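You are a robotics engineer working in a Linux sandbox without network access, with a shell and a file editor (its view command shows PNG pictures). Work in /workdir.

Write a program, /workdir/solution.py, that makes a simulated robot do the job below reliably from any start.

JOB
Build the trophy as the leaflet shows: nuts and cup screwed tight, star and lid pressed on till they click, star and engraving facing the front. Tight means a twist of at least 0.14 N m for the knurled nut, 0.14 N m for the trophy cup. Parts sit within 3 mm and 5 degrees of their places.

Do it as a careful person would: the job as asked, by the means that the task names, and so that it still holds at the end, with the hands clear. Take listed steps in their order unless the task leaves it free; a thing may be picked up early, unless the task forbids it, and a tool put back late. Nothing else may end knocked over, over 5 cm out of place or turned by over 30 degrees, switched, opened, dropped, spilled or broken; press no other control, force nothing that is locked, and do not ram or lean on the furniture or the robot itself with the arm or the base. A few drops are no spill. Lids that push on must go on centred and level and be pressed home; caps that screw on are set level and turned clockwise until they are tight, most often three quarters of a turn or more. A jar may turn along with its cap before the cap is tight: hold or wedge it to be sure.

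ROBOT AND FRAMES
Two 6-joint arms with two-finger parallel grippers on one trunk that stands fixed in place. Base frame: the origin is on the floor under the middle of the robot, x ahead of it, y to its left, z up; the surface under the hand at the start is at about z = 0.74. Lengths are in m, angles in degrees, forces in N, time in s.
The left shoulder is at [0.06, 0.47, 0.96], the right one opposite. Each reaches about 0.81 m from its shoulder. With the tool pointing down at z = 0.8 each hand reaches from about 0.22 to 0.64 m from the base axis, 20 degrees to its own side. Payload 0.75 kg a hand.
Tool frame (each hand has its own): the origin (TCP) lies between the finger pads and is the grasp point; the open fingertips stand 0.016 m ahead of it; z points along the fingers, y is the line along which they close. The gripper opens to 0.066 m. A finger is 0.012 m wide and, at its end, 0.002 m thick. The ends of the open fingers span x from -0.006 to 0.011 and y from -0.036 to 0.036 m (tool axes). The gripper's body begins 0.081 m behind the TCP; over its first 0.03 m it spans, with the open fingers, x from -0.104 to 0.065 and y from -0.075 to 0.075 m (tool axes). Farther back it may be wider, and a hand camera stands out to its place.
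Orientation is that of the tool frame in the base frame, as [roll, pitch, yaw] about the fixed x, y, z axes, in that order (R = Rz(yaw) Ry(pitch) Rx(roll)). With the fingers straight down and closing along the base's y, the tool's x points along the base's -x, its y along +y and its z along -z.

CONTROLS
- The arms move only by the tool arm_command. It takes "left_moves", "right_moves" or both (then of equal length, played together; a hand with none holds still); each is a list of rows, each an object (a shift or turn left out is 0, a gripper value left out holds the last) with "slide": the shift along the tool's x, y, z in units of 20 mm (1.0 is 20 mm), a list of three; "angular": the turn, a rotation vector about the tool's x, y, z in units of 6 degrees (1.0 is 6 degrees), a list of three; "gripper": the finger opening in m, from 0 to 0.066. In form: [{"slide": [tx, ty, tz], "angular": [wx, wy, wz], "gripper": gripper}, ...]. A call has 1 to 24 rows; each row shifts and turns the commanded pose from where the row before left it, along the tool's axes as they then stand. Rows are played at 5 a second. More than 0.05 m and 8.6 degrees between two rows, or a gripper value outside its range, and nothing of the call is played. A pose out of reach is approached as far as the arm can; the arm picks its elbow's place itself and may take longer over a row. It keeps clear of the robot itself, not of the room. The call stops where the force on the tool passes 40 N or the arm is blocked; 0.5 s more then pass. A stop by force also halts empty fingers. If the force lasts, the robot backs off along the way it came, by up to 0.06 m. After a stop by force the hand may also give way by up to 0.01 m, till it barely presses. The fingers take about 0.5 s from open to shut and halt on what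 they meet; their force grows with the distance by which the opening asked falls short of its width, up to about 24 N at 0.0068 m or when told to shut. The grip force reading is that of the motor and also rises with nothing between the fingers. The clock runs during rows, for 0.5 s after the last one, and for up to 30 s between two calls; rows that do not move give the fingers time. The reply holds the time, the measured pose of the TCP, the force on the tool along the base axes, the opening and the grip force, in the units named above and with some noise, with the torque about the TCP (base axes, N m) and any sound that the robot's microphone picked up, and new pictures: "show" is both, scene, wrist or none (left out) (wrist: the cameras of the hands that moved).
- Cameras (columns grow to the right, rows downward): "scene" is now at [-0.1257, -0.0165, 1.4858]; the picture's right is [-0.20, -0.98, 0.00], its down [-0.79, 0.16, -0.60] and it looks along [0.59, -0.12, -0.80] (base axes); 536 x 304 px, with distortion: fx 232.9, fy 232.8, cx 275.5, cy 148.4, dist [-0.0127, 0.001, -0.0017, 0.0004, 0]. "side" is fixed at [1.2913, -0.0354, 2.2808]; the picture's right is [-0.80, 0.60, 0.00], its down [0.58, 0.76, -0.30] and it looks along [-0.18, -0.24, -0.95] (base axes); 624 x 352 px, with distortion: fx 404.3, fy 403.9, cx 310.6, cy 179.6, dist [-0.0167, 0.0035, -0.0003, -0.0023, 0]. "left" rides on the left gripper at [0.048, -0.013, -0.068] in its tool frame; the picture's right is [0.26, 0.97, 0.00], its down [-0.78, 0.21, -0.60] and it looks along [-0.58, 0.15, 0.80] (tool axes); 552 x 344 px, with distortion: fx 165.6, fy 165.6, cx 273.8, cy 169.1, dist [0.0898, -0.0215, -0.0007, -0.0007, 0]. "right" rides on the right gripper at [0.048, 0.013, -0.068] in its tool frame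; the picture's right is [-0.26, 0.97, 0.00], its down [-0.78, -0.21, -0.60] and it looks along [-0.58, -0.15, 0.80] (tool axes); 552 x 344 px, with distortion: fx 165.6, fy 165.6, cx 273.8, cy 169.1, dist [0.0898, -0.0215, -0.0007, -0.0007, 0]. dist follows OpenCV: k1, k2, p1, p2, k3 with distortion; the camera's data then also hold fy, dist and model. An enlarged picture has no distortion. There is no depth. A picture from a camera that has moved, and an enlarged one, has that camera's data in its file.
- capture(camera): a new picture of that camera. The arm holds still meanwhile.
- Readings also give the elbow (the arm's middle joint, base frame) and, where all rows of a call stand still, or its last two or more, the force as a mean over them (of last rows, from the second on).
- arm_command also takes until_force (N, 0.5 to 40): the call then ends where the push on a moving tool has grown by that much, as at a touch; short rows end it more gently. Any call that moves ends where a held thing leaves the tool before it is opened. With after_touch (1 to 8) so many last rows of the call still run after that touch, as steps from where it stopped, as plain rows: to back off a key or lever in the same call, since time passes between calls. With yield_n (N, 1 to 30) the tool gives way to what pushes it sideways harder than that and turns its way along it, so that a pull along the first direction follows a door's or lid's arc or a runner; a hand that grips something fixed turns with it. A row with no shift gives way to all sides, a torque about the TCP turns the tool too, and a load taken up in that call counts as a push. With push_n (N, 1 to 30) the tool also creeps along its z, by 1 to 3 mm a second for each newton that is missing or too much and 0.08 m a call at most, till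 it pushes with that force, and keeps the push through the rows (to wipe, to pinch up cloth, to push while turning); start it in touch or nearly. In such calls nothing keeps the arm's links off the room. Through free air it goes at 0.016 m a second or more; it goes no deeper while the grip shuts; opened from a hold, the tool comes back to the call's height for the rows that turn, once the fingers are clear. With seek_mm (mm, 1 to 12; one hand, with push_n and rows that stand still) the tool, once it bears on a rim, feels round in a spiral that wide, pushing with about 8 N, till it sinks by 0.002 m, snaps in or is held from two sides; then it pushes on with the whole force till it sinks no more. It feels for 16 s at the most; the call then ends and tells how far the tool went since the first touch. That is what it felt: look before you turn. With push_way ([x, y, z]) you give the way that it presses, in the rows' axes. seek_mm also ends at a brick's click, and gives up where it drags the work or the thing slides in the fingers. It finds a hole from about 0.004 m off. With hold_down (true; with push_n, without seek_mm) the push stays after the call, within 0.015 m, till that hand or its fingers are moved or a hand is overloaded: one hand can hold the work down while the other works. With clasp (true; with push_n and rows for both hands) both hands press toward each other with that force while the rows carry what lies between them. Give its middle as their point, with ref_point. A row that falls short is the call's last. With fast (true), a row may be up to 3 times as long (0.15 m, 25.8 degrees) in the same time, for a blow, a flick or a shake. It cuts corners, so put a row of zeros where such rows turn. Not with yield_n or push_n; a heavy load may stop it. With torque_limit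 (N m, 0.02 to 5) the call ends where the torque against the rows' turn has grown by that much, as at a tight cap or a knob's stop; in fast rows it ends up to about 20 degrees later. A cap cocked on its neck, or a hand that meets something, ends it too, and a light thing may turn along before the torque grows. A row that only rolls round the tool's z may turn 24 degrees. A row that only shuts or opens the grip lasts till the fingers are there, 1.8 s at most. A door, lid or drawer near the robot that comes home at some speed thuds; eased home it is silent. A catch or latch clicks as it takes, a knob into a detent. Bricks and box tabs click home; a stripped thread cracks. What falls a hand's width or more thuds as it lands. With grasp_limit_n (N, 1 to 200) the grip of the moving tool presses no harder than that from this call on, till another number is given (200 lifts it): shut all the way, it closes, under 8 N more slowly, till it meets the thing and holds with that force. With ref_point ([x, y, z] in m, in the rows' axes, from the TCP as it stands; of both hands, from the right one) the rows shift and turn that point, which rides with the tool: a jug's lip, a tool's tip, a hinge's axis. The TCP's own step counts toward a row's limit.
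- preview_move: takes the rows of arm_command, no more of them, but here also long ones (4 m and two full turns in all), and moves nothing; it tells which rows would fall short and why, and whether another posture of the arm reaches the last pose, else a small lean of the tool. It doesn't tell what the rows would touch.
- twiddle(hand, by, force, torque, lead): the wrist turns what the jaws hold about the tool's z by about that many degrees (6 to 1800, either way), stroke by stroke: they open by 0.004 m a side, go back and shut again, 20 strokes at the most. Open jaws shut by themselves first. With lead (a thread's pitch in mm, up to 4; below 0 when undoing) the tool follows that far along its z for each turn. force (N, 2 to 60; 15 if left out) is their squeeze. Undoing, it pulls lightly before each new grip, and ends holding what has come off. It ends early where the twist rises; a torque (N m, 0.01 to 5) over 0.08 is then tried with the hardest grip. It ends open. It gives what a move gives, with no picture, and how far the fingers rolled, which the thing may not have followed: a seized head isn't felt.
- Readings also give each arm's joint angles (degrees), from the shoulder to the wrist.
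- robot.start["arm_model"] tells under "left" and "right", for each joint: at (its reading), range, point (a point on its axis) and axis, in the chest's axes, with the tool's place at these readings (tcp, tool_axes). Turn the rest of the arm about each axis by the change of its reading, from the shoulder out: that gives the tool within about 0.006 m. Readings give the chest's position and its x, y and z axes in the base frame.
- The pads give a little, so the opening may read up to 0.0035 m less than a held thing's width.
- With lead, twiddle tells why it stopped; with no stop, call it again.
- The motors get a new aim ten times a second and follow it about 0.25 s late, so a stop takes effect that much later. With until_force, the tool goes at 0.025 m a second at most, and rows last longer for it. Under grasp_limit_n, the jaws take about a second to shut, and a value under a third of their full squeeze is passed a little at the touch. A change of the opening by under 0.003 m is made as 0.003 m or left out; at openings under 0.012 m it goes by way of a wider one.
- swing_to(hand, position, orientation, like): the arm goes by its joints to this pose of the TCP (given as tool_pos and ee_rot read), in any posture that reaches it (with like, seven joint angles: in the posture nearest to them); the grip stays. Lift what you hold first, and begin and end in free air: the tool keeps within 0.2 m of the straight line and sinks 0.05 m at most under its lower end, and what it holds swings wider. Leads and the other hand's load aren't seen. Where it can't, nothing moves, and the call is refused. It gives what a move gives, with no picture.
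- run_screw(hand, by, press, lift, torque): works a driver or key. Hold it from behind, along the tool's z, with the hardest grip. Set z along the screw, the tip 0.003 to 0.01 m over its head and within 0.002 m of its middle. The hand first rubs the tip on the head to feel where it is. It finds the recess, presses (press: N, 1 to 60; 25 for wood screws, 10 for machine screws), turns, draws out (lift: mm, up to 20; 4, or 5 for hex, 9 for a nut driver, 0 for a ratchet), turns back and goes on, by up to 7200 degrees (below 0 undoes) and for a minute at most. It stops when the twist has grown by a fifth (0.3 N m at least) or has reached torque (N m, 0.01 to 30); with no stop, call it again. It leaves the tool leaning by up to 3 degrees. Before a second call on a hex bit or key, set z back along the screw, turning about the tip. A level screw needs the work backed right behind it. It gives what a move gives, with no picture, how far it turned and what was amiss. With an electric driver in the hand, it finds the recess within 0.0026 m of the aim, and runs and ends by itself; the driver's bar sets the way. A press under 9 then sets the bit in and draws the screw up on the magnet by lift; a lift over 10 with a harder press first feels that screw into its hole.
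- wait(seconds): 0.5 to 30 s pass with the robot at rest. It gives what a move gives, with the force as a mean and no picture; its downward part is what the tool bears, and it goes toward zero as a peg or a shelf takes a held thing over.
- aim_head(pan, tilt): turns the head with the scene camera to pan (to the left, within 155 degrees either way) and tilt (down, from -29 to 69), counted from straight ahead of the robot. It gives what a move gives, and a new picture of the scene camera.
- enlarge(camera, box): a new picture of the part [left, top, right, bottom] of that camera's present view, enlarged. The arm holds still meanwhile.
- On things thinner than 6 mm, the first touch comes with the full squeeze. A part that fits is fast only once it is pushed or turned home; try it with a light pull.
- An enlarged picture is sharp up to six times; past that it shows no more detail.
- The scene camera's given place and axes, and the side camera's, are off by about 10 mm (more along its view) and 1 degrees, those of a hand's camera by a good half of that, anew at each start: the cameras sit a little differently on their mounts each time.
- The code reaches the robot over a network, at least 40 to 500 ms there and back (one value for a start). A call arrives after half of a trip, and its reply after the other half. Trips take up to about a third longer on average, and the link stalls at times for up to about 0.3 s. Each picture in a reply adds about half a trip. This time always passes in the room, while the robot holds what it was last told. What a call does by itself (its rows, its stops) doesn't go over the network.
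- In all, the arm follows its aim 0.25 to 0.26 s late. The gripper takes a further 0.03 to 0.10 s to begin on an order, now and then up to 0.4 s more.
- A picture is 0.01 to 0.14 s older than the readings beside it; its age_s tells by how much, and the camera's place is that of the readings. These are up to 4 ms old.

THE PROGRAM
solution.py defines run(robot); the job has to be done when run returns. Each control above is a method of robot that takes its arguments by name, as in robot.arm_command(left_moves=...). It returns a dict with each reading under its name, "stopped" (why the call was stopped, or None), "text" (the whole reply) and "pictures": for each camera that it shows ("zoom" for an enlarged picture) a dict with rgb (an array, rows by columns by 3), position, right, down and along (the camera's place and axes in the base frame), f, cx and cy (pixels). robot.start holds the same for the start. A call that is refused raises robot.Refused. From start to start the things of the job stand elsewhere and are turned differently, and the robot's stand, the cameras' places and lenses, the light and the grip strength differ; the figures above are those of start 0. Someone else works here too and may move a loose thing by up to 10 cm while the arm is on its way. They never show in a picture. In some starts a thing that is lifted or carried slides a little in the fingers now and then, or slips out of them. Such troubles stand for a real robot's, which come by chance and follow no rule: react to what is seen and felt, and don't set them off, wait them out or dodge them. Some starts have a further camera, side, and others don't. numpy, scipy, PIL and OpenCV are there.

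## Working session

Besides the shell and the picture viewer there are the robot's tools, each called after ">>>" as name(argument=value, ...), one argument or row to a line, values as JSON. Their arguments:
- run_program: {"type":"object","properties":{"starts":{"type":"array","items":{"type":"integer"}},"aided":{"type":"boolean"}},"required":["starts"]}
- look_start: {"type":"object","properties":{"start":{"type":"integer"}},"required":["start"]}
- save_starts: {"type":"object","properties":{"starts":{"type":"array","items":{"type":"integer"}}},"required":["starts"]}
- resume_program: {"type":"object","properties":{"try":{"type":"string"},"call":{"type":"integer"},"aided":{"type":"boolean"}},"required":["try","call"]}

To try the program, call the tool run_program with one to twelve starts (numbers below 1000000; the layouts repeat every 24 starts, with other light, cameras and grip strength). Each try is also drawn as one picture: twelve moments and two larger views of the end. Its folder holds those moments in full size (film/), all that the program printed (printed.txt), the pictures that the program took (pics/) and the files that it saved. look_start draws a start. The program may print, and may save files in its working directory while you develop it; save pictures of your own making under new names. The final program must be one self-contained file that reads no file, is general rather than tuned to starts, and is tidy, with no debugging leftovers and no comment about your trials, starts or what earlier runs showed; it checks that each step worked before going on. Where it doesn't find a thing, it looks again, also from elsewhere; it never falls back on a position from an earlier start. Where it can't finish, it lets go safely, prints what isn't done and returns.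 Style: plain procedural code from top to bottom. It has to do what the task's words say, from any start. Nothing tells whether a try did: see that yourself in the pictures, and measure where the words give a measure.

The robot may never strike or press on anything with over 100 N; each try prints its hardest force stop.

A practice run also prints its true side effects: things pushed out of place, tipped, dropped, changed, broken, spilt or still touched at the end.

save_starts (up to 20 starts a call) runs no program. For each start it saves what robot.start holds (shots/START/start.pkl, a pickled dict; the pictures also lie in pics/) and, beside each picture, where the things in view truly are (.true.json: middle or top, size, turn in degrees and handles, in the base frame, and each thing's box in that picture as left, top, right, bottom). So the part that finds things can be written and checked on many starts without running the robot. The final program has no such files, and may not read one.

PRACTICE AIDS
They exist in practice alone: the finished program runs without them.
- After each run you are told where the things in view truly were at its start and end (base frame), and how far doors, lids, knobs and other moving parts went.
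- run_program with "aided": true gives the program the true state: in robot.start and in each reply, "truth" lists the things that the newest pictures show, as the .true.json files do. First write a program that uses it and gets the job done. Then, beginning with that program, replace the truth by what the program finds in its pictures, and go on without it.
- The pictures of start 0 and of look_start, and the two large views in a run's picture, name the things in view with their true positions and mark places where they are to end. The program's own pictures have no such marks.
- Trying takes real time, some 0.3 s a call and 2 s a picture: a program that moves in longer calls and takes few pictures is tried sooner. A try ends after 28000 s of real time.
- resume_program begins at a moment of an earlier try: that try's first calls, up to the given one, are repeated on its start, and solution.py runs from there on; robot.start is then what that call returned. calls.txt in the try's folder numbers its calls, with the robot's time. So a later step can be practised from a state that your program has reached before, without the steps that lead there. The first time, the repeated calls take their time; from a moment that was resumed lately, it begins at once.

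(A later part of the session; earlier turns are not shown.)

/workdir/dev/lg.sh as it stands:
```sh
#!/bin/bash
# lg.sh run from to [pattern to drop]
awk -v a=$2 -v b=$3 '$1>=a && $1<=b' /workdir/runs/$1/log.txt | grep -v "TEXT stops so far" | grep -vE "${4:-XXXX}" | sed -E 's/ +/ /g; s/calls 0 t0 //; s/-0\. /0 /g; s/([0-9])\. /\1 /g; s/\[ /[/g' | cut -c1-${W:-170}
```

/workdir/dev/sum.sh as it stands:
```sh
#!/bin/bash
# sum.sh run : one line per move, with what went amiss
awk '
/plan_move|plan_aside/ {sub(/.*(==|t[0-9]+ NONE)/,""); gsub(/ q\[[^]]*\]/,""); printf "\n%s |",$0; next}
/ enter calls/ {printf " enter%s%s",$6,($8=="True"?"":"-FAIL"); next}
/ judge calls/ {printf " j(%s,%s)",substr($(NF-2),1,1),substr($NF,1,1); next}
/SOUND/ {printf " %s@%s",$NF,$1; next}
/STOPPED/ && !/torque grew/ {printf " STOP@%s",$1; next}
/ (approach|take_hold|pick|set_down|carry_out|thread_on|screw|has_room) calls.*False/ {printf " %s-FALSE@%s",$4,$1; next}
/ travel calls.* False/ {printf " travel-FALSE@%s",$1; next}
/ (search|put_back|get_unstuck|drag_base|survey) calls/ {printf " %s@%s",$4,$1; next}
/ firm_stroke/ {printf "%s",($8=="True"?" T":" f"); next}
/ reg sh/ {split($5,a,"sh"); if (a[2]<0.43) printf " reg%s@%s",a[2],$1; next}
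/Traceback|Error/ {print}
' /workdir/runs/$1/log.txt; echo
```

```bash
cd /workdir; dev/sum.sh 036_start53 | cut -c1-200; W=190 dev/lg.sh 036_start53 618 640 "TEXT|   reg|   fit|glide|settle"; for r in 033_start24 033_start36 036_start53 036_start57 032_start1 032_start11 031_start1 031_start19; do echo == $r; grep -E "bear_down.*F(8|1[0-9]|2[0-9]|3[0-9]) |SOUND" runs/$r/log.txt | sed -E 's/ +/ /g; s/calls 1 t[0-9]+//' | cut -d' ' -f2,5- | cut -c1-110; done
```

```text
 survey@11
 star left 6.8 h10 az-77 ln39 UP -> az18 ln64  | enter5 snap@70 j(F,F) j(F,T)
 foot left 3.6 h7 az-103 ln36 -> az-74 ln36  | enter5 j(T,T)
 foot right 3.6 h7 az-2 ln32 -> az45 ln32  | enter6 j(T,T)
 tall column right 2.6 h35 az-14 ln28 -> az30 ln27  | enter5 j(T,T)
 tall column right 4.6 h54 az54 ln48 -> az50 ln48  | enter5 j(T,T)
 plate left 2.7 h23 az-87 ln11 -> az-89 ln11  | enter3 j(T,T)
 deck left 2.3 h38 az-38 ln28 -> az-39 ln27  | enter3 j(T,T)
 nut left 2.8 h9 az-99 ln12 -> az-19 ln11  | enter4 j(F,F) T f T T
 nut right 3.3 h9 az100 ln32 -> az70 ln32  | enter7 j(F,F) f T T
 riser right 3.5 h7 az79 ln39 -> az52 ln40  | enter5 j(T,T)
 short column right 2.7 h18 az100 ln39 -> az44 ln40  | enter6 j(T,T)
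 collar right 2.5 h7 az-13 ln40 -> az44 ln40  | enter6 j(T,T)
 cup right 3.2 h53 az58 ln47 -> az74 ln48  | enter5 j(F,F) f f f f f f f f T T
 lid right 3.1 h28 az58 ln51 -> az64 ln52  | enter4 snap@633 STOP@634 j(F,T)
 618 1223 3063 steer calls 1 t1 at [0.1 -0.2 -0.1 0.4 -0.3 -0.3] w [1.5 -1.3 3.1 0.13 0.07 0.28]
 620 1226 3066 set_grip calls 1 t2 0.0 -> 14.4
 620 1226 3066 take_hold calls 4 t7 -> True
 621 1228 3070 pick calls 9 t22 -> True
 622 1228 3071 base_from_head calls 1 t1 base [-137.9 -1.8] yaw 3.1 (known [-137.9 -1.9] 3.1) TRUE []
 623 1235 3079 travel calls 1 t8 right True left [-1.5 1.3 3.6 0.2 -0.1 0.1] drift [2.3 0.2 0.6]
 625 1235 3081 has_room -> True
 626 1237 3083 steer calls 1 t2 at [0.1 -0.4 -6.2 -0.1 0.2 -0.1] w [2.6 2.9 1.9 -0.07 0.13 0.06]
 627 1238 3086 steer calls 1 t2 at [-0.3 -0.4 -0.2 0.4 -0.1 -0.1] w [7.5 6.5 -3.7 0.14 -0.1 -0.05]
 628 1239 3087 steer calls 1 t2 at [-0.8 -0.5 -1.4 0.6 0.2 0 ] w [10.2 8.4 5.8 -0.22 0.19 0.1 ]
 629 1240 3091 steer calls 1 t4 at [0.4 -0.2 -0.2 0.6 -0.1 -0.1] w [9 8 5.7 -0.05 0.26 0.15]
 629 1240 3091 enter calls 4 t10 True at [0.4 -0.2 3 0.6 -0.1 -0.1]
 629 1240 3091 thread_on calls 7 t21 -> True
 632 1241 3099 steer calls 1 t5 at [-0.2 -0.8 -2.4 0.6 -0.5 -0.2] w [-11.6 -8.4 2.2 0.36 -0.36 -0.13]
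 632 1241 3099 bear_down calls 1 t5 F8 at [-0.2 -0.8 0.7 0.6 -0.5 -0.2] w [-11.6 -8.4 2.2 0.36 -0.36 -0.13]
 633 1242 3103 SOUND heard snap
 633 1242 3103 steer calls 1 t4 at [1.1 -0.3 -4.4 0.6 -1 -0.9] w [19.3 16 26.1 -0.07 0.07 0.21]
 633 1242 3103 bear_down calls 1 t4 F16 at [1.1 -0.3 -3.7 0.6 -1 -0.9] w [19.3 16 26.1 -0.07 0.07 0.21]
 634 1244 3109 STOPPED stopped in row 2 (right hand): the force on the tool passed its limit at 40 N (the readings are from after the stop); the commanded pose is now the measured one
 635 1244 3112 steer calls 2 t9 at [0.7 -0.8 -1.7 0.2 -0.6 -0.5] w [-23.1 -17.9 -11.5 0.29 -0.15 -0.17]
 635 1244 3112 bear_down calls 2 t9 F19 at [0.7 -0.8 -5.4 0.2 -0.6 -0.5] w [-23.1 -17.9 -11.5 0.29 -0.15 -0.17]
 635 1244 3112 press calls 4 t18 -> None
 637 1246 3117 set_grip calls 1 t2 28.4 -> 28.5
 639 1249 3121 height_on_place lid -0.63 at [-0.1 0.1 -0.6 0 0 0 ] TRUE []
 639 1249 3121 judge calls 1 t1 lid felt False done True
 639 1249 3121 carry_out calls 27 t73 -> True
 639 1249 3121 build calls 27 t74 -> True
 640 1254 3127 travel calls 1 t6 right True left [4.1 2.2 0.2 0 -0.1 0.2] drift [1.7 -0.1 0.4]
 640 1254 3127 end
== 033_start24
95 bear_down  F8 at [-0.2 -1.1 1.5 -0.3 0.4 -0. ] w [-5.9 -6.9 14.5 0.31 -0.17 0.36]
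96 SOUND heard snap
96 bear_down  F16 at [ 0.5 -1.1 0.4 0. 0.3 0.1] w [ 3.7 3.9 20.8 -0.17 -0.17 -0.44]
97 bear_down  F19 at [ 0.5 -1.1 0.4 0.1 0.1 0.1] w [ 3.8 3.3 24.2 0.13 -0.1 -0.06]
645 SOUND heard snap
645 bear_down  F8 at [-0.4 -0.4 -0. -1. 1.5 -0.2] w [-11.4 -10.5 7.1 0.42 -0.27 0.08]
646 bear_down  F11 at [ 0.1 -0.3 -0. -1. 1.5 -0.2] w [-19.9 -16.3 8.4 0.27 -0.31 0.05]
== 033_start36
81 bear_down  F8 at [-0.3 1.1 1.5 0. 0.3 -0.4] w [-2. 4.5 13.1 -0.2 0.01 -0.2 ]
82 SOUND heard snap
82 bear_down  F16 at [ 0.2 0.8 0.3 0.1 0. -0.5] w [ 1.1 -3.3 21.3 0.19 -0.01 0.36]
83 bear_down  F19 at [ 0.3 0.9 0.3 0.2 -0.1 -0.5] w [-2.4 6.7 26.5 -0.17 -0.12 -0.22]
649 bear_down  F8 at [ 0.6 0.3 0.2 -0.7 0.4 -0.3] w [-12.5 -17.6 4.4 0.18 -0.26 0.02]
650 SOUND heard snap
650 bear_down  F16 at [ 0.5 0. -0.6 -0.8 0.6 -0.3] w [-2.5 -5. 20.2 0.24 -0.06 0.18]
651 bear_down  F19 at [ 0.6 -0.1 -0.7 -0.9 0.5 -0.3] w [-1.5 -1.8 24.5 -0.02 0.14 -0.02]
== 036_start53
69 bear_down  F8 at [1.2 0.4 2.5 0.5 0.2 0.2] w [-2.5 5.9 14.3 -0.02 -0.09 -0.04]
70 SOUND heard snap
70 bear_down  F16 at [1.6 0.6 1. 0.5 0.1 0.3] w [-5.3 12.7 23.4 -0.11 -0.2 -0.4 ]
71 bear_down  F19 at [ 1.5 0.8 -1.3 0.5 0. 0.7] w [-4.7 10.6 25.7 -0.24 -0.13 -0.48]
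632 bear_down  F8 at [-0.2 -0.8 0.7 0.6 -0.5 -0.2] w [-11.6 -8.4 2.2 0.36 -0.36 -0.13]
633 SOUND heard snap
633 bear_down  F16 at [ 1.1 -0.3 -3.7 0.6 -1. -0.9] w [19.3 16. 26.1 -0.07 0.07 0.21]
635 bear_down calls 2 t9 F19 at [ 0.7 -0.8 -5.4 0.2 -0.6 -0.5] w [-23.1 -17.9 -11.5 0.29 -0.15 -0.17]
== 036_start57
154 bear_down  F8 at [-0.6 -0.6 2.5 -0.2 0.1 -1.5] w [ 6.1 -4.7 9.6 -0.16 -0.06 -0.07]
155 bear_down  F16 at [-0.4 -0.6 2.2 -0.3 -0.1 -1.2] w [ 8.9 -10.4 18. -0.01 -0.08 0.07]
156 SOUND heard snap
156 bear_down  F21 at [-0.7 -0.8 1.4 -0.4 -0.3 -1.2] w [ 9.7 -10.2 21.7 0.04 -0.08 0.24]
157 bear_down  F24 at [-0.6 -0.9 0.8 -0.1 -0.4 -1.3] w [ 4.1 -4.9 25.3 0.24 -0.42 0.15]
744 SOUND heard snap
744 bear_down  F8 at [ 0.4 -0.4 0.4 -0.8 0.7 -0.2] w [11.3 11.3 17.3 -0.21 0.2 -0.04]
745 bear_down  F11 at [ 0.4 -0.4 0.4 -0.5 0.8 -0.1] w [ 3.7 2.5 17.1 0.4 -0.5 0.08]
== 032_start1
107 bear_down  F8 at [ 1. 0.4 2.1 0.3 -0.5 0.6] w [9.4 8.7 7.8 0.03 0.32 0.1 ]
108 bear_down  F16 at [ 1.1 0.2 1.8 -0.1 -0.7 0.5] w [ 2.6 -2.6 21.8 0. 0.19 0.32]
109 bear_down  F21 at [ 1.3 0.1 1.6 -0. -0.7 0.4] w [ 5.1 0.2 24.3 0.07 -0.06 0.38]
110 bear_down  F26 at [ 1.1 0.1 1.7 -0.1 -0.6 -0. ] w [ 1.3 -4.3 29.1 0.13 -0.42 0.22]
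111 bear_down  F30 at [ 1.3 0.1 1.6 0.1 -0.7 -0.2] w [ 3.5 -3.3 34.8 0.09 0.17 0.5 ]
124 bear_down  F8 at [ 1.2 0.3 2.6 -0.3 1. -0.2] w [ 4.2 3.9 11.8 0.13 0.22 0.14]
125 bear_down  F16 at [ 0.9 -0.3 2.4 -0.7 0.7 -0.3] w [ 6.3 3.4 19.1 0.12 0.07 0.28]
126 SOUND heard snap
126 bear_down  F21 at [ 0.5 -0.4 1.6 -0.7 0.5 -0.6] w [ 9. 1.9 22.1 0.17 -0.15 0.14]
127 bear_down  F24 at [ 0.6 -0.3 1.4 -0.6 0.5 -0.6] w [ 6.8 2.5 25.6 0.21 -0.53 0.03]
== 032_start11
168 bear_down  F8 at [ 1.1 0.7 1.2 -0.1 -0.2 -0.9] w [ 12.2 -15.5 7.2 0.2 -0.12 0.34]
169 bear_down  F16 at [ 1. 0.5 0.2 -0.4 -0.4 -0.8] w [10.5 -8.3 18.3 -0.18 -0.13 -0.06]
170 bear_down  F21 at [ 1. 0.6 0. -0.3 -0.7 -0.9] w [ 12.5 -11.8 23.6 0.01 -0.28 0.28]
171 bear_down  F26 at [ 1.1 0.6 -0.1 -0.5 -0.9 -0.9] w [ 9.9 -10.2 30. 0.16 -0.17 0.21]
172 bear_down  F30 at [ 1.1 0.6 -0.2 -0.5 -1.1 -0.9] w [ 6.4 -3.3 33.9 0.1 -0.37 0.14]
174 SOUND heard snap
768 bear_down  F8 at [ 0.3 0. 1.4 -0.4 0.2 -0.2] w [-1.4 0.4 13.7 -0.28 0.14 -0.06]
769 SOUND heard snap
769 bear_down  F16 at [ 0.5 0.3 0.4 -0.5 0.4 -0.3] w [-12.2 -13.2 12. 0.36 -0.52 0. ]
770 bear_down  F19 at [ 0.4 0.1 0.4 -0.6 0.6 -0.5] w [-16.3 -14.8 15.7 0.38 -0.51 -0.02]
== 031_start1
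99 bear_down  F8 at [ 0.7 0.2 4.1 -0.3 -0.4 0.2] w [ 5.9 2.7 10. 0.14 0.25 0.2 ]
100 bear_down  F16 at [ 0.6 0.1 2.3 -0.4 -0.4 0.2] w [12.2 8.7 15.6 0.14 0.27 0.2 ]
101 bear_down  F21 at [ 0.7 -0. 2. -0.4 -0.5 0.3] w [10.2 6. 19.9 0.11 -0.21 0.22]
102 SOUND heard snap
102 bear_down  F26 at [ 0.6 -0. 1.9 -0.2 -0.7 0.4] w [18.5 12.3 24. 0.22 0.34 0.41]
103 SOUND heard pop
== 031_start19
289 bear_down  F8 at [ 0.4 -0.1 3.5 0.3 -0.4 -0.9] w [ 7.5 -3. 8.3 -0.16 -0.13 -0.35]
290 bear_down  F16 at [ 0.4 -0.2 2.7 -0.3 -0.4 -0.5] w [ 16.2 -15.5 14.5 -0.28 0.04 -0.17]
291 bear_down  F21 at [ 0.3 0.1 2.1 -0.1 -0.6 -0.6] w [ 13.2 -11.5 20.5 -0.21 -0.1 -0.03]
292 bear_down  F26 at [ 0.2 -0. 1.2 -0.1 -0.5 -0.8] w [ 15.2 -15.9 24.4 -0.12 -0.34 0.25]
293 SOUND heard snap
293 bear_down  F30 at [-0.3 0.1 -0.1 -0. -0.5 -0.9] w [ 13. -10.3 31. -0.28 -0.17 -0.23]
674 bear_down  F8 at [-0.2 -0. 0.9 -0.1 0.6 0.2] w [-4.6 -2.6 11.3 0.15 -0.03 -0.14]
675 SOUND heard snap
675 bear_down  F16 at [-0.2 0.4 -0.5 0.2 0.7 0.1] w [18.3 11.3 25.6 0. -0.01 0.22]
```

```bash
cd /workdir; W=190 dev/lg.sh 036_start53 42 92 "TEXT|glide|settle|steer|travel"; ls runs/036_start53/o_00[5-9]*
```

```text
 45 93 127 reg sh0.83 n132 su9 corr [-1.5 2.4 -0.4 -0.4 -0.5 0.5] sd [0.21 0.19 0.2 ] tries 343 t0.0
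 45 93 127 fit locate star sh0.90 n231 su2 moved [-0.9 -0.6 -1.6 -1.7 2.8 0.2] at [-73.7 176 13.3] tilt 100.8 t0.1
 45 93 127 fit locate star sh0.87 n230 su0 moved [0.2 0.2 0 0 0 -0.2] at [-73.4 176.1 13.9] tilt 100.0 t0.0
 45 93 127 has_room -> True
 45 93 127 approach calls 4 t21 -> True
 52 102 146 set_grip calls 1 t4 0.0 -> 24.9
 52 102 146 take_hold calls 7 t19 -> True
 53 105 150 pick calls 12 t44 -> True
 54 105 151 fit base_from_head base sh0.85 n718 su1 moved [0.2 0 -0.1 0 0 0 ] at [-144.6 0.3 -0.4] tilt 0.0 t0.0
 54 105 151 base_from_head calls 1 t1 base [-144.6 0.3] yaw 0.0 (known [-144.7 0.3] 0.0) TRUE []
 58 117 173 reg sh0.79 n564 su6 corr [-1 -0.6 -0.1 0.2 -0.3 -0.3] sd [0.09 0.05 0.03] tries 100 t0.1
 58 117 173 fit measure_held star sh0.89 n233 su14 moved [-1.6 0.7 0 -1.7 -0.3 7.8] at [-134.4 2.1 49.1] tilt 1.6 t0.0
 58 117 173 fit measure_held star sh0.90 n243 su4 moved [-2 0.6 -0.2 -2.8 0.3 8.7] at [-135.1 1.4 48.9] tilt 2.6 t0.1
 58 117 173 fit measure_held star sh0.62 n225 su0 moved [-0.5 0.3 0.2 -0.3 -0.4 -0.1] at [-133.3 2.4 49.3] tilt 0.8 t0.0
 58 117 173 has_room -> True
 61 120 179 reg sh0.82 n549 su0 corr [0 -0.1 -0.1 0 0 0 ] sd [0.08 0.06 0.03] tries 100 t0.1
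 61 120 179 fit measure_held star sh0.91 n233 su0 moved [-0.3 -0.1 0 -0.2 0 0.2] at [-131.5 0.2 48.4] tilt 0.7 t0.0
 61 120 179 fit measure_held star sh0.91 n233 su0 moved [-0.4 -0.1 0 -0.3 0.1 0.3] at [-131.6 0.1 48.4] tilt 0.7 t0.1
 61 120 179 fit measure_held star sh0.91 n233 su0 moved [-0.1 0 0.1 0 -0.1 0.2] at [-131.2 0.4 48.5] tilt 0.4 t0.0
 61 120 179 has_room -> True
 66 126 188 enter calls 5 t9 True at [0.3 0.3 3.2 -0.2 0.3 -0.1]
 66 126 188 thread_on calls 12 t37 -> True
 68 126 191 reg sh0.60 n206 su5 corr [0.8 0 -0.5 0.1 -0.2 0.1] sd [0.11 0.08 0.08] tries 100 t0.1
 68 126 191 fit measure_held star sh0.88 n196 su0 moved [0.3 0.2 0.3 -0.1 0.2 0.6] at [-129.5 0.6 31.6] tilt 0.5 t0.0
 68 126 191 fit measure_held star sh0.88 n196 su0 moved [0.4 0.2 0.3 -0.1 0.1 0.7] at [-129.4 0.6 31.6] tilt 0.4 t0.1
 68 126 191 fit measure_held star sh0.88 n196 su0 moved [0.1 0.1 0.2 -0.1 0.2 0.4] at [-129.8 0.5 31.5] tilt 0.5 t0.0
 69 127 195 bear_down calls 1 t4 F8 at [1.2 0.4 2.5 0.5 0.2 0.2] w [-2.5 5.9 14.3 -0.02 -0.09 -0.04]
 70 128 198 SOUND heard snap
 70 128 198 bear_down calls 1 t3 F16 at [1.6 0.6 1 0.5 0.1 0.3] w [-5.3 12.7 23.4 -0.11 -0.2 -0.4 ]
 71 129 201 bear_down calls 1 t3 F19 at [1.5 0.8 -1.3 0.5 0 0.7] w [-4.7 10.6 25.7 -0.24 -0.13 -0.48]
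 71 129 201 press calls 3 t10 -> None
 73 132 206 set_grip calls 1 t2 38.9 -> 39.0
 75 134 209 reg sh0.78 n207 su3 corr [-0.4 0.1 0.4 -0.1 0.1 0.1] sd [0.07 0.05 0.04] tries 100 t0.0
 75 134 209 fit <genexpr> star sh0.88 n262 su1 moved [0.5 -0.2 0.1 0.2 0 3.9] at [-130.2 0.3 29.8] tilt 0.2 t0.0
 75 134 209 height_on_place star 0.12 at [0.5 -0.1 0.1 0 0 3.9] TRUE []
 75 134 209 judge calls 1 t1 star felt False done False
 75 134 209 carry_out calls 34 t104 -> True
 76 134 210 fit base_from_head base sh0.93 n237 su0 moved [0 -0.3 0 0 0 -0.1] at [-144.7 0 -0.3] tilt 0.0 t0.0
 76 134 210 base_from_head calls 1 t1 base [-144.7 0 ] yaw -0.1 (known [-144.7 0.3] 0.0) TRUE []
 78 136 212 reg sh0.78 n217 su4 corr [-0.6 0.1 0.5 0 0.1 0 ] sd [0.09 0.04 0.05] tries 100 t0.0
 78 136 212 fit <genexpr> star sh0.87 n257 su1 moved [-0.4 0.1 0.2 -0.2 0.4 -3.1] at [-130.7 0.3 30 ] tilt 0.4 t0.0
 78 136 212 height_on_place star 0.29 at [0 0 0.3 0 0 0.8] TRUE []
 78 136 212 judge calls 1 t1 star felt False done True
 78 136 212 finish calls 3 t3 
 78 136 212 build calls 37 t108 -> True
 78 136 212 ==== STEP foot
 78 136 219 plan_move calls 0 t7 == foot left 3.6 h7 az-103 ln36 q[-55,48,84,-51,35,87] -> az-74 ln36 q[-32,46,78,-41,37,72] 
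 81 154 238 reg sh0.99 n14 su4 corr [-1.8 0.1 -0.7 0.1 0.1 0 ] sd [0.45 0.76 0.52] tries 100 t0.0
 81 154 238 fit locate foot sh0.93 n142 su1 moved [-0.4 0.7 -0.1 0.8 0 0.3] at [-337.8 -75.6 -12.1] tilt 0.8 t0.0
 81 154 238 fit locate foot sh0.91 n142 su0 moved [0.1 0 0 0 0 0 ] at [-337.7 -75.7 -12 ] tilt 0.0 t0.0
 81 154 238 has_room -> True
 81 154 238 approach calls 3 t18 -> True
 86 162 246 set_grip calls 1 t2 0.0 -> 45.0
 86 162 246 take_hold calls 5 t9 -> True
 87 164 250 pick calls 9 t31 -> True
 88 164 251 fit base_from_head base sh0.91 n283 su0 moved [0.1 -0.2 -0.1 0 0 -0.1] at [-144.6 0.1 -0.4] tilt 0.0 t0.0
 88 164 251 base_from_head calls 1 t1 base [-144.6 0.1] yaw -0.1 (known [-144.7 0.3] 0.0) TRUE []
 91 168 260 reg sh0.86 n718 su2 corr [0.9 -0.5 -0.2 0 0.1 0 ] sd [0.05 0.09 0.1 ] tries 100 t0.1
 91 168 260 fit measure_held foot sh0.75 n127 su1 moved [0.2 -0.6 0.7 0.8 0.4 0 ] at [-127 58.9 150.1] tilt 1.0 t0.0
 91 168 260 fit measure_held foot sh0.76 n128 su0 moved [0.2 -0.7 0.7 0.8 0.4 0.1] at [-127 58.8 150.1] tilt 1.0 t0.1
 91 168 260 fit measure_held foot sh0.71 n128 su2 moved [0.2 -0.6 0.7 0.6 0.2 0 ] at [-127 58.9 150 ] tilt 0.7 t0.0
 91 168 260 has_room -> True
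runs/036_start53/o_0058_011.jpg
runs/036_start53/o_0061_012.jpg
runs/036_start53/o_0068_013.jpg
runs/036_start53/o_0081_014.jpg
runs/036_start53/o_0091_015.jpg
```

```bash
cd /workdir; for r in $(ls -d runs/02[2-9]* runs/03*); do f=$r/log.txt; [ -f $f ] || f=$r/printed.txt; echo == $r; grep -E "height_on_place.* star|SOUND|judge.*star" $f | head -8 | sed -E 's/ +/ /g; s/calls [0-9]+ t[0-9]+//' | cut -d' ' -f2,5- | cut -c1-150; done 2>/dev/null | head -120
```

```text
== runs/022_start2
== runs/022_start9
67 SOUND heard snap
== runs/023_start9
== runs/024_start9
== runs/025_start9
== runs/026_start9
== runs/027_start9
663 SOUND heard snap
== runs/028_start14
== runs/028_start15
== runs/028_start16
== runs/028_start17
== runs/028_start18
== runs/028_start19
== runs/028_start2
== runs/029_start9
== runs/030_start9
== runs/031_start1
102 SOUND heard snap
103 SOUND heard pop
106 height_on_place  star 2.49 at [-0.3 -0.6 2.5 -0. 0. 0.7] TRUE [([0.524, -0.115, 0.814], 95.0, 0)]
106 judge  star felt True done True
== runs/031_start19
293 SOUND heard snap
297 height_on_place  star 1.82 at [-0.2 -0. 1.8 0. -0. -1.7] TRUE [([0.517, -0.01, 0.813], 84.0, 0)]
297 judge  star felt True done True
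675 SOUND heard snap
== runs/032_start1
115 height_on_place  star 2.39 at [ 0.1 -0.3 2.4 -0. -0. -0.1] TRUE [([0.524, -0.115, 0.814], 90.0, 0)]
115 judge  star felt False done False
118 height_on_place  star 2.57 at [ 0. -0.3 2.6 -0. -0. -0.1] TRUE [([0.524, -0.115, 0.814], 90.0, 0)]
118 judge  star felt False done False
126 SOUND heard snap
131 height_on_place  star 1.11 at [-0.3 -0.3 1.1 -0. 0. -0.6] TRUE [([0.524, -0.115, 0.813], 89.0, 0)]
131 judge  star felt False done True
== runs/032_start11
174 SOUND heard snap
176 height_on_place  star 0.17 at [-0. 0.3 0.2 0. -0. -0.4] TRUE [([0.522, -0.014, 0.813], 93.0, 0)]
176 judge  star felt False done True
769 SOUND heard snap
== runs/033_start24
96 SOUND heard snap
101 height_on_place  star 1.4 at [-0.2 -0. 1.4 -0. 0. 0.3] TRUE []
101 judge  star felt False done True
645 SOUND heard snap
== runs/033_start36
82 SOUND heard snap
87 height_on_place  star 0.55 at [ 0.1 -0.1 0.5 0. -0. -0.4] TRUE []
87 judge  star felt False done True
650 SOUND heard snap
== runs/034_start36
== runs/035_start29
== runs/035_start33
== runs/036_start53
70 SOUND heard snap
75 height_on_place  star 0.12 at [ 0.5 -0.1 0.1 0. 0. 3.9] TRUE []
75 judge  star felt False done False
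78 height_on_place  star 0.29 at [-0. -0. 0.3 -0. 0. 0.8] TRUE []
78 judge  star felt False done True
633 SOUND heard snap
== runs/036_start57
156 SOUND heard snap
161 height_on_place  star 0.54 at [ 0.2 -0.1 0.5 0. 0. -1.3] TRUE []
161 judge  star felt False done True
744 SOUND heard snap
```

View /workdir/runs/036_start53/o_0061_012.jpg

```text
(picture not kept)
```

```bash
cd /workdir; ls runs/036_start53 | grep -vE "^(look_|o_)" ; ls runs/036_start53/pics | head -30; ls runs/036_start53/pics | wc -l; cat src/d_vision.py
```

```text
calls.pkl
calls.txt
film
film.png
log.txt
pics
printed.txt
solution.py
state_0041_before_star.pkl
state_0078_before_foot.pkl
state_0129_before_tall_column.pkl
state_0177_before_plate.pkl
state_0202_before_deck.pkl
state_0222_before_nut.pkl
state_0406_before_riser.pkl
state_0433_before_short_column.pkl
state_0459_before_collar.pkl
state_0486_before_cup.pkl
state_0612_before_lid.pkl
000_left.json
000_left.png
000_right.json
000_right.png
000_scene.json
000_scene.png
000_side.json
000_side.png
006_scene.json
006_scene.png
007_zoom.json
007_zoom.png
008_zoom.json
008_zoom.png
009_zoom.json
009_zoom.png
010_zoom.json
010_zoom.png
011_zoom.json
011_zoom.png
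012_zoom.json
012_zoom.png
013_zoom.json
013_zoom.png
018_zoom.json
018_zoom.png
020_zoom.json
020_zoom.png
022_zoom.json
022_zoom.png
318
# ---------------------------------------------------------------- pictures

def make_view(picture):
    """A picture without distortion, with its camera's pose and the layers that the fits work on."""
    rgb = np.ascontiguousarray(picture['rgb'])
    f, centre = picture['f'], np.array([picture['cx'], picture['cy']])
    if picture.get('dist') is not None:
        given = np.array([[f, 0, centre[0]], [0, picture.get('fy', f), centre[1]], [0, 0, 1]])
        wanted = np.array([[f, 0, centre[0]], [0, f, centre[1]], [0, 0, 1]])
        maps = cv2.initUndistortRectifyMap(given, np.array(picture['dist'], float), None, wanted,
                                           rgb.shape[1::-1], cv2.CV_32FC1)
        rgb = cv2.remap(rgb, *maps, cv2.INTER_LINEAR, borderMode=cv2.BORDER_REPLICATE)
    axes = turn(rotvec(np.array([picture['right'], picture['down'], picture['along']]).T))
    logs = np.log(cv2.GaussianBlur(rgb.astype(np.float32), (0, 0), 0.6) + 14)
    colour = np.dstack([0.7 * logs.mean(2), logs[..., 0] - logs[..., 1], logs[..., 1] - logs[..., 2]])
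    smooth = cv2.GaussianBlur(colour, (0, 0), 1.5)
    red = ((smooth[..., 1] > 0.3) & (smooth[..., 2] < 0.42 * smooth[..., 1]) & (smooth[..., 2] > -0.2))
    inner = cv2.erode(red.astype(np.uint8), np.ones((7, 7), np.uint8))
    lines = cv2.GaussianBlur(logs[..., 1], (0, 0), 0.6) - cv2.GaussianBlur(logs[..., 1], (0, 0), 3.0)
    return {'T': pose(picture['position'], axes), 'f': f, 'centre': centre, 'size': np.array(rgb.shape[1::-1]),
            'rgb': rgb, 'colour': colour, 'red': red, 'lines': lines.clip(-0.05, 0.05) * inner, 'screens': []}


def project(view, points):
    local = (np.asarray(points) - view['T'][:3, 3]) @ view['T'][:3, :3]
    return view['centre'] + view['f'] * local[..., :2] / np.maximum(local[..., 2:], 1e-3)


def on_plane(view, pixels, z):
    """Where the rays through the pixels meet the level plane at height z."""
    pixels = np.asarray(pixels, float)
    rays = np.concatenate([(pixels - view['centre']) / view['f'], np.ones_like(pixels[..., :1])], -1)
    rays = rays @ view['T'][:3, :3].T
    return view['T'][:3, 3] + rays * (z - view['T'][2, 3]) / np.minimum(rays[..., 2:], -1e-3)


def inside(view, pixels, border=2):
    return np.all((pixels >= border) & (pixels <= view['size'] - 1 - border), axis=-1)


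def sample(layer, pixels):
    flat = pixels.reshape(-1, 2).astype(np.float32).clip(-9999, 9999)
    padded = np.zeros((-(-len(flat) // 1024) * 1024 or 1024, 2), np.float32)
    padded[:len(flat)] = flat
    values = cv2.remap(layer, padded.reshape(-1, 1024, 2), None, cv2.INTER_LINEAR, borderMode=cv2.BORDER_REPLICATE)
    return values.reshape((-1,) + layer.shape[2:])[:len(flat)].reshape(pixels.shape[:-1] + layer.shape[2:])


def visible_edges(view, solid, T, others=()):
    """The solid's outline and sharp edges in this view, as rows of point, tangent and kind, in its own frame.

    The kind is 1 on the outline, whose tangents run so that the solid lies to their right, and 0 inside it."""
    edges, eye = solid['edges'], apply(inverse(T), view['T'][:3, 3])
    sight = eye - edges[:, :3]
    front_a, front_b = (edges[:, 6:9] * sight).sum(1) > 0, (edges[:, 9:12] * sight).sum(1) > 0
    outline = front_a != front_b
    chosen = outline | (front_a & (edges[:, 12] > 0))
    edges, sight, outline = edges[chosen], sight[chosen], outline[chosen]
    outward = np.sign((np.cross(sight, edges[:, 3:6]) * (edges[:, 6:9] + edges[:, 9:12])).sum(1) + 1e-12)
    rows = np.c_[edges[:, :3], edges[:, 3:6] * outward[:, None], outline]
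    rows = rows[inside(view, project(view, apply(T, rows[:, :3])))]
    points = apply(T, rows[:, :3])
    keep = ~hidden(points, view['T'][:3, 3], [(solid, T)] + list(others))
    keep &= ~hidden(points, view['T'][:3, 3], view['screens'], -1.0 * MM)
    return rows[keep]


def edge_frames(view, rows, T):
    """Pixels and unit normals of edge rows; on an outline the normals point outward."""
    pixels = project(view, apply(T, rows[:, :3]))
    tangents = unit(project(view, apply(T, rows[:, :3] + rows[:, 3:6] * 0.2 * MM)) - pixels)
    return pixels, np.c_[tangents[:, 1], -tangents[:, 0]]


def profiles(view, rows, T, reach):
    """How strongly the picture shows each row's edge (or grid line, kind 2) at offsets along its normal."""
    pixels, normals = edge_frames(view, rows, T)
    offsets = np.arange(-reach - 1, reach + 1.01, 0.5)
    across = normals[:, None, None] * offsets[None, None, :, None]
    strength = np.zeros((len(rows), len(offsets)))
    line = rows[:, 6] == 2
    if line.any():
        span = rows[line, None, :3] + rows[line, None, 3:6] * np.linspace(-11, 11, 14)[:, None] * MM
        strength[line] = sample(view['lines'], project(view, apply(T, span))[:, :, None] + across[line]).mean(1) / 0.012
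    if not line.all():
        tangents = np.c_[-normals[:, 1], normals[:, 0]]
        span = pixels[:, None] + tangents[:, None] * np.array([-1.6, 0, 1.6])[:, None]
        colours = sample(view['colour'], span[~line, :, None] + across[~line]).mean(1)
        strength[~line, 1:-1] = np.linalg.norm(colours[:, 2:] - colours[:, :-2], axis=2) / 0.07
    return pixels, normals, offsets, strength


def find_edges(view, rows, T, reach, count=3):
    """For each row the strongest edges near it: their places along the normal and weights from 0 to 1."""
    pixels, normals, offsets, s = profiles(view, rows, T, reach)
    left, middle, right = s[:, 1:-3], s[:, 2:-2], s[:, 3:-1]
    peaks = np.where((middle > left) & (middle >= right) & (middle > 0.3), middle, 0)
    best = np.argsort(-peaks, axis=1)[:, :count]
    left, middle, right, peaks = (np.take_along_axis(a, best, 1) for a in (left, middle, right, peaks))
    places = offsets[2:-2][best] + 0.25 * (right - left) / np.maximum(2 * middle - left - right, 1e-6) * (peaks > 0)
    weights = np.minimum(peaks, 1) ** 2 * np.minimum(1, 2.5 * peaks / np.maximum(peaks[:, :1], 1e-6))
    return normals, places + (pixels * normals).sum(1)[:, None], weights


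def fit_pose(views, rows_of, start, covariance, pivot=None, reaches=(8, 4, 2), guess=None, worth=np.inf):
    """Moves a body until its edges, rows_of(view, pose), lie on those of the views.

    The covariance, about the pivot, holds it near the start; a view counts for so many edges as it is worth. Gives
    the pose, its covariance, the share of the edges that are confirmed, their number, and how unlikely the move was."""
    pivot = start[:3, 3] if pivot is None else pivot
    own_pivot, prior = apply(inverse(start), pivot), np.linalg.inv(covariance)
    T = start if guess is None else guess
    for reach in reaches:
        found = [(v, rows) + find_edges(v, rows, T, reach) for v in views for rows in [rows_of(v, T)] if len(rows)]
        for scale in np.geomspace(max(reach / 2, 0.8), max(reach / 6, 0.6), 4):
            centre = apply(T, own_pivot)
            away = np.r_[centre - pivot, rotvec(T[:3, :3] @ start[:3, :3].T)]
            normal, pull, confirmed, total = prior.copy(), -prior @ away, 0.0, 0
            for view, rows, normals, places, weights in found:
                points = apply(T, rows[:, :3])
                pixels = project(view, points)
                misses = places - (pixels * normals).sum(1)[:, None]
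                liking = weights / (1 + (misses / scale) ** 2) ** 2
                pick = liking.argmax(1)[:, None]
                miss, weight = np.take_along_axis(misses, pick, 1)[:, 0], liking.max(1)
                depth = (points - view['T'][:3, 3]) @ view['T'][:3, 2]
                slope = np.c_[normals * view['f'], -((pixels - view['centre']) * normals).sum(1)] / depth[:, None]
                slope = slope @ view['T'][:3, :3].T
                jacobian = np.c_[slope, np.cross(points - centre, slope)]
                weight = weight * np.where(rows[:, 6] == 2, 2.0, 0.5) / scale ** 2 * min(1, worth / len(rows))
                normal += jacobian.T @ (jacobian * weight[:, None])
                pull += jacobian.T @ (miss * weight)
                confirmed += (weights * np.exp(-0.5 * (misses / 1.3) ** 2)).max(1).sum()
                total += len(rows)
            T = nudged(T, np.linalg.solve(normal, pull), centre)
    return {'T': T, 'covariance': np.linalg.inv(normal), 'share': confirmed / max(total, 1), 'count': total,
            'surprise': away @ prior @ away}


def search_pose(views, rows_of, start, covariance, pivot=None, tries=1500, keep=5):
    """Like fit_pose, from the most promising of many poses drawn from the covariance."""
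    pivot = start[:3, 3] if pivot is None else pivot
    draws = np.random.default_rng(0).standard_normal((tries, 6)) * np.linspace(0, 1, tries)[:, None] ** 0.3 * 1.3
    steps = draws @ np.linalg.cholesky(covariance).T
    turns = turn(steps[:, 3:])
    scores, reach = np.zeros(tries), 4
    for view in views:
        rows = rows_of(view, start)
        rows = rows[::len(rows) // 250 + 1]
        if len(rows):
            points = np.einsum('kij,nj->kni', turns, apply(start, rows[:, :3]) - pivot) + pivot + steps[:, None, :3]
            pixels, normals = edge_frames(view, rows, start)
            moves = ((project(view, points) - pixels) * normals).sum(2)
            widest = int(np.clip(np.percentile(np.abs(moves), 95), 4, 90))
            blur = np.clip(widest / 10, 1, 4)
            reach = max(reach, int(2.5 * blur))
            strength = cv2.dilate(profiles(view, rows, start, widest)[3].clip(0, 1.5) ** 2, np.ones((1, 3)))
            strength = cv2.GaussianBlur(strength, (2 * int(6 * blur) + 1, 1), 2 * blur)
            columns = np.round(2 * (moves + widest + 1)).astype(int).clip(0, strength.shape[1] - 1)
            scores += strength[np.arange(len(rows)), columns].sum(1)
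    fits, tried = [], []
    for k in np.r_[0, np.argsort(-scores)[:60]]:
        if len(fits) <= keep and all(np.linalg.norm(draws[k] - draws[j]) > 0.8 for j in tried):
            tried.append(k)
            guess = nudged(start, steps[k], pivot)
            fits.append(fit_pose(views, rows_of, start, covariance, pivot, (reach, reach // 2 + 1, 3), guess))
    most = max(fit['count'] for fit in fits)
    best = max(fits, key=lambda fit: fit['share'] * (fit['count'] / max(most, 1)) ** 0.5 - 0.003 * fit['surprise'])
    return fit_pose(views, rows_of, start, covariance, pivot, (3, 2), best['T'])


def mat_rows():
    """The mat's grid lines, in pieces of 25 mm, and the rim of its top, about the middle of the top."""
    rows = []
    for axis in (0, 1):
        run, side = np.eye(3)[axis], np.eye(3)[1 - axis]
        length, width = np.floor(MAT_HALF / GRID)[[axis, 1 - axis]] * GRID
        for offset in np.arange(-width, width + MM, GRID):
            rows += [np.r_[p, run, 2] for p in along(side * offset - run * length, side * offset + run * length, 0.025)]
        for sign in (-1, 1):
            middle = side * sign * MAT_HALF[1 - axis]
            rows += [np.r_[p, run, 0] for p in along(middle - run * MAT_HALF[axis], middle + run * MAT_HALF[axis], 0.008)]
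    return np.array(rows)


MAT_ROWS = mat_rows()


def body_rows(view, bodies, shown):
    """The visible edges of the shown bodies, in world axes."""
    rows = [np.zeros((0, 7))]
    for solid, T in shown:
        own = visible_edges(view, solid, T, [body for body in bodies if body[1] is not T])
        rows.append(np.c_[apply(T, own[:, :3]), own[:, 3:6] @ T[:3, :3].T, own[:, 6]])
    return np.vstack(rows)


def landmarks(view, bodies, steady):
    """Rows, in world axes, of the mat and of the steady bodies, as far as none of the bodies hides them."""
    eye = view['T'][:3, 3]
    sight = MAT_ROWS[:, :3] - eye
    rows = MAT_ROWS[inside(view, project(view, MAT_ROWS[:, :3]), 4) & (sight @ view['T'][:3, 2] > 0.02)
                    & (unit(sight)[:, 2] < -0.2)
                    & ((np.linalg.norm(sight, axis=1) < view['f'] / 600) | (MAT_ROWS[:, 6] < 2))]
    return np.vstack([rows[~hidden(rows[:, :3], eye, bodies + view['screens'], -2 * MM)], body_rows(view, bodies, steady)])


def corrected(view, correction):
    return dict(view, T=correction @ view['T'], screens=[(s, correction @ T) for s, T in view['screens']])


def register(views, bodies, steady, covariance, pivot, tries):
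    """Finds the correction that the camera's pose needs for the mat and the steady bodies to lie where they are seen."""
    def rows_of(seen, world):
        return landmarks(corrected(seen, inverse(world)), bodies, steady)

    fit = search_pose(views, rows_of, np.eye(4), covariance, pivot, tries, 1 + tries // 500)
    return dict(fit, correction=inverse(fit['T']))


def fit_solid(views, solid, T, covariance, others=(), tries=0, guess=None):
    """Fits a solid to the views; the covariance is about the solid's middle.

    With tries it is a search. With a guess, an earlier fit, it keeps only what the views tell beyond the model's flaws."""
    def rows_of(seen, at):
        return visible_edges(seen, solid, at, others)

    middle = apply(T, solid['middle'])
    if tries:
        return search_pose(views, rows_of, T, covariance, middle, tries, 1 + tries // 500)
    if guess is not None:
        return fit_pose(views, rows_of, T, covariance, middle, (4, 3, 2), guess, 12)
    return fit_pose(views, rows_of, T, covariance, middle, (5, 3, 2))


def silhouette(view, bodies):
    mask = np.zeros(view['size'][::-1], np.uint8)
    for solid, T in bodies:
        for piece in solid['pieces']:
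            corners = cv2.convexHull((16 * project(view, apply(T, piece['corners'])).clip(-9999, 9999)).astype(np.int32))
            cv2.fillConvexPoly(mask, corners, 1, cv2.LINE_8, 4)
    return mask


def window(view, low, high):
    """The part of a view between two pixel corners, for drawing silhouettes, and its slices."""
    low, high = np.clip(low, 0, view['size']).astype(int), np.clip(high, 0, view['size']).astype(int)
    return dict(view, centre=view['centre'] - low, size=high - low), np.s_[low[1]:high[1], low[0]:high[0]]


def stitched(pictures):
    """One picture from enlargements that were all taken from one place."""
    def lens(p):
        return np.array([[p['f'], 0, p['cx']], [0, p['f'], p['cy']], [0, 0, 1]]) @ [p['right'], p['down'], p['along']]

    first = pictures[0]
    maps = [lens(first) @ np.linalg.inv(lens(p)) for p in pictures]
    height, width = first['rgb'].shape[:2]
    frame = np.array([[[0, 0], [width, 0], [width, height], [0, height]]], float)
    corners = np.vstack([cv2.perspectiveTransform(frame, H)[0] for H in maps])
    low, size = corners.min(0), np.ptp(corners, axis=0).astype(int)
    fade = np.outer(*[np.minimum(np.arange(n), np.arange(n)[::-1]).clip(0, 30) for n in (height, width)])
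    total = sum(cv2.warpPerspective(np.dstack([p['rgb'] * fade[..., None], fade]).astype(np.float32),
                                    np.array([[1, 0, -low[0]], [0, 1, -low[1]], [0, 0, 1]]) @ H, tuple(size.tolist()))
                for p, H in zip(pictures, maps))
    rgb = (total[..., :3] / np.maximum(total[..., 3:], 1e-3)).clip(0, 255).astype(np.uint8)
    return dict(first, rgb=rgb, cx=first['cx'] - low[0], cy=first['cy'] - low[1])
```

```bash
cd /workdir; cat src/c_models.py; cat dev/dv.py; cat runs/036_start53/printed.txt | head -40
```

```text
# ---------------------------------------------------------------- the parts and the hand

def star_solid():
    radii = np.tile([20.6, 9.45], 5)
    angles = np.pi / 2 + np.arange(10) * np.pi / 5
    flat = prism(np.c_[radii * np.cos(angles), 40.3 + radii * np.sin(angles)], -3.4, 3.4, 1.5)
    facing_x = pose(R=np.array([[0, 0, 1], [1, 0, 0], [0, 1, 0]]))
    return joined(lathe([(12.8, 0), (12.8, 11), (2.6, 16), (2.6, 32)], [(4.2, 0)]), placed(flat, facing_x))


def rod(x, y, low, high):
    return lathe([(2.5, low), (2.5, high)], at=(x, y, 0), sides=24)


SOLIDS = {
    'base': joined(block((-55, 55), (-85, 85), (3, 30)), block((-44.8, -33.2), (-45.6, 45.6), (30, 38)),
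                   rod(14, -56, 30, 137.5), rod(14, 56, 30, 137.5), rod(14, 0, 30, 38)),
    'deck': joined(block((-26, 26), (-78, 78), (0, 14)), rod(0, 0, 14, 78)),
    'plate': joined(block((-2, 2), (-40, 40), (0, 32), 2.0)),
    'star': star_solid(),
    'foot': joined(lathe([(23, 0), (23, 7.5), (18.3, 12)], [(3.4, 12), (5.1, 0)])),
    'tall column': joined(lathe([(17.2, 0), (17.2, 70)], [(5, 0), (5, 70)])),
    'short column': joined(lathe([(13.2, 0), (13.2, 32)], [(5, 0), (5, 32)])),
    'nut': joined(lathe([(12.1, 0), (12.1, 13)], [(4.1, 0), (4.1, 13)])),
    'riser': joined(lathe([(18, 0), (18, 7.8), (14.2, 14)], [(3.4, 14), (5.1, 0)])),
    'collar': joined(lathe([(19, 0), (19, 8)], [(5.1, 0), (5.1, 8)])),
    'cup': joined(lathe([(16.8, 0), (7.6, 15), (7.6, 21), (17.3, 25.4), (22.8, 32.6), (27, 46.3), (27, 66)],
                        [(23.4, 66), (4.1, 0)])),
    'lid': joined(lathe([(21.2, 0), (21.2, 5.7), (28, 5.7), (28, 8.6), (15.7, 15.9), (3.9, 18), (3.9, 21.2),
                         (7.9, 24.7), (7.9, 33.6), (4, 39)])),
}
ROUND = {'foot', 'tall column', 'short column', 'nut', 'riser', 'collar', 'cup', 'lid'}
REVERSIBLE = {'tall column', 'short column', 'nut', 'collar'}
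DECK_REST = 0.008
BASE_TOP = 0.030
SUPPORTS = {'plate': joined(block((-11, 11), (-24, 24), (0, 7.5))),
            'deck': joined(block((-31, 31), (-43, -34), (-8, -0.5)), block((-31, 31), (34, 43), (-8, -0.5)))}
PITCH = 0.001


def hull_solid(*clouds):
    pieces = [convex_piece(np.array(c, float) * MM) for c in clouds]
    return joined({'pieces': pieces, 'edges': np.zeros((0, 13)), 'skin': np.vstack([p['corners'] for p in pieces])})


def slab(section, half):
    return [(x, y, z) for x, z in section for y in (-half, half)]


def finger_solid(side):
    """One finger in the tool's frame, with the inner face of its tip on the plane y = 0."""
    rings = [[(x, side * y, z) for x in (x0, x1) for y in (y0, y1)] for z, x0, x1, y0, y1 in FINGER_SECTIONS]
    return hull_solid(rings[0] + rings[1], rings[1] + rings[2] + rings[3] + rings[4])


def hand_body(side):
    """Rail, drive, wrist, the housing on the back and the hand camera, which sits off to one side."""
    camera = [(x, side * 14 + y, z) for x, z in ((39, -80), (52, -66), (65, -80), (52, -94)) for y in (-14, 14)]
    return hull_solid(slab([(-23, -75), (21, -75), (21, -106), (-23, -106)], 76),
                      slab([(-39, -83), (31, -98), (31, -106), (28, -200), (-28, -200), (-39, -132)], 30),
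                      slab([(-114, -115), (-103, -91), (-60, -109), (-38, -110), (-38, -132), (-73, -135)], 25),
                      camera, slab([(20, -80), (45, -78), (45, -90), (20, -92)], 20))


FINGER_SECTIONS = ((16, -1.9, 7.6, 0, 2.6), (-36, -20.5, 18.2, 5.2, 24.8), (-50, -27, 27, 5.2, 28),
                   (-59, -27, 27, 5.5, 28), (-76, -19, 19, 5.5, 28))
FINGERS = {side: finger_solid(side) for side in (1, -1)}
SIDE = {'left': 1, 'right': -1}
HAND_BODY = {hand: hand_body(-side) for hand, side in SIDE.items()}
FOREARM = hull_solid(slab([(-30, 25), (30, 25), (32, -280), (-32, -280)], 36))
OPEN = 0.066


def fingers_at(tool, opening):
    return [(FINGERS[side], tool @ pose([0, side * opening / 2, 0])) for side in (1, -1)]


def finger_rows(opening, eye):
    """The straight edges of the fingertips that show well from the eye, in the tool's frame."""
    rows = []
    for side in (1, -1):
        tip, root = ((np.array([[x0, y0, z], [x1, y0, z], [x1, y1, z]]) * MM + [0, opening / 2, 0]) * [1, side, 1]
                     for z, x0, x1, y0, y1 in FINGER_SECTIONS[:2])
        root = tip + 0.68 * (root - tip)
        lines = [(tip[1], root[1]), (tip[2], root[2])]
        if side * np.cross(tip[1] - tip[0], root[0] - tip[0]) @ (eye - tip[0]) < 0:
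            lines = [(tip[0], tip[1]), (tip[0], root[0]), (tip[2], root[2])]
        rows += [np.r_[p, unit(b - a), 0] for a, b in lines for p in along(a, b, 1.2 * MM)[1:-1]]
    return np.array(rows)


import sys, json, glob, pickle, time, os
sys.path.insert(0,'/workdir/dev')
for _f in sorted(glob.glob('/workdir/src/*.py')): exec(compile(open(_f).read(),_f,'exec'))
np.set_printoptions(precision=2, suppress=True, linewidth=170)
def loadpic(f):
    d=json.load(open(f.replace('.png','.json')))
    d={k:(np.array(v) if isinstance(v,list) else v) for k,v in d.items()}
    d['rgb']=cv2.imread(f)[:,:,::-1].copy(); return d
def draw(view,items,scale=2,text=None):
    im=cv2.resize(view['rgb'],None,fx=scale,fy=scale,interpolation=cv2.INTER_CUBIC)
    for rows,T,col in items:
        if len(rows)==0: continue
        for u in project(view,apply(T,rows[:,:3])):
            cv2.circle(im,tuple(int(x) for x in ((u+.5)*scale-.5)*16),16 if scale>1.2 else 10,col,-1,cv2.LINE_AA,4)
    if text: cv2.putText(im,text,(4,16),0,.5,(0,255,0),1,cv2.LINE_AA)
    return im
def sheet(ims,cols=2,out='/tmp/m.png'):
    h=max(i.shape[0] for i in ims); w=max(i.shape[1] for i in ims); r=-(-len(ims)//cols)
    M=np.zeros((h*r,w*cols,3),'u1')
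    for k,i in enumerate(ims): M[k//cols*h:k//cols*h+i.shape[0],k%cols*w:k%cols*w+i.shape[1]]=i
    cv2.imwrite(out,M[:,:,::-1])
def d6(A,B):
    d=difference(A,B); return np.r_[d[:3]*1000,d[3:]/DEG]
NAMES={'wide column foot':'foot','tall column':'tall column','upper deck':'deck','small riser':'riser','short column':'short column','flat collar':'collar','engraved plate':'plate','knurled nut':'nut','star ornament':'star','trophy cup':'cup','trophy lid':'lid','trophy base':'base'}
def tool_of(r,h): return pose(r[h+'_tool_pos'],Rotation.from_euler('xyz',r[h+'_ee_rot'],degrees=True).as_matrix())
star True 136; foot True 234; tall column True 321; plate True 362; deck True 398; nut True 806; riser True 846; short column True 888; collar True 931; cup True 1207; lid True 1249; The trophy is built.
```

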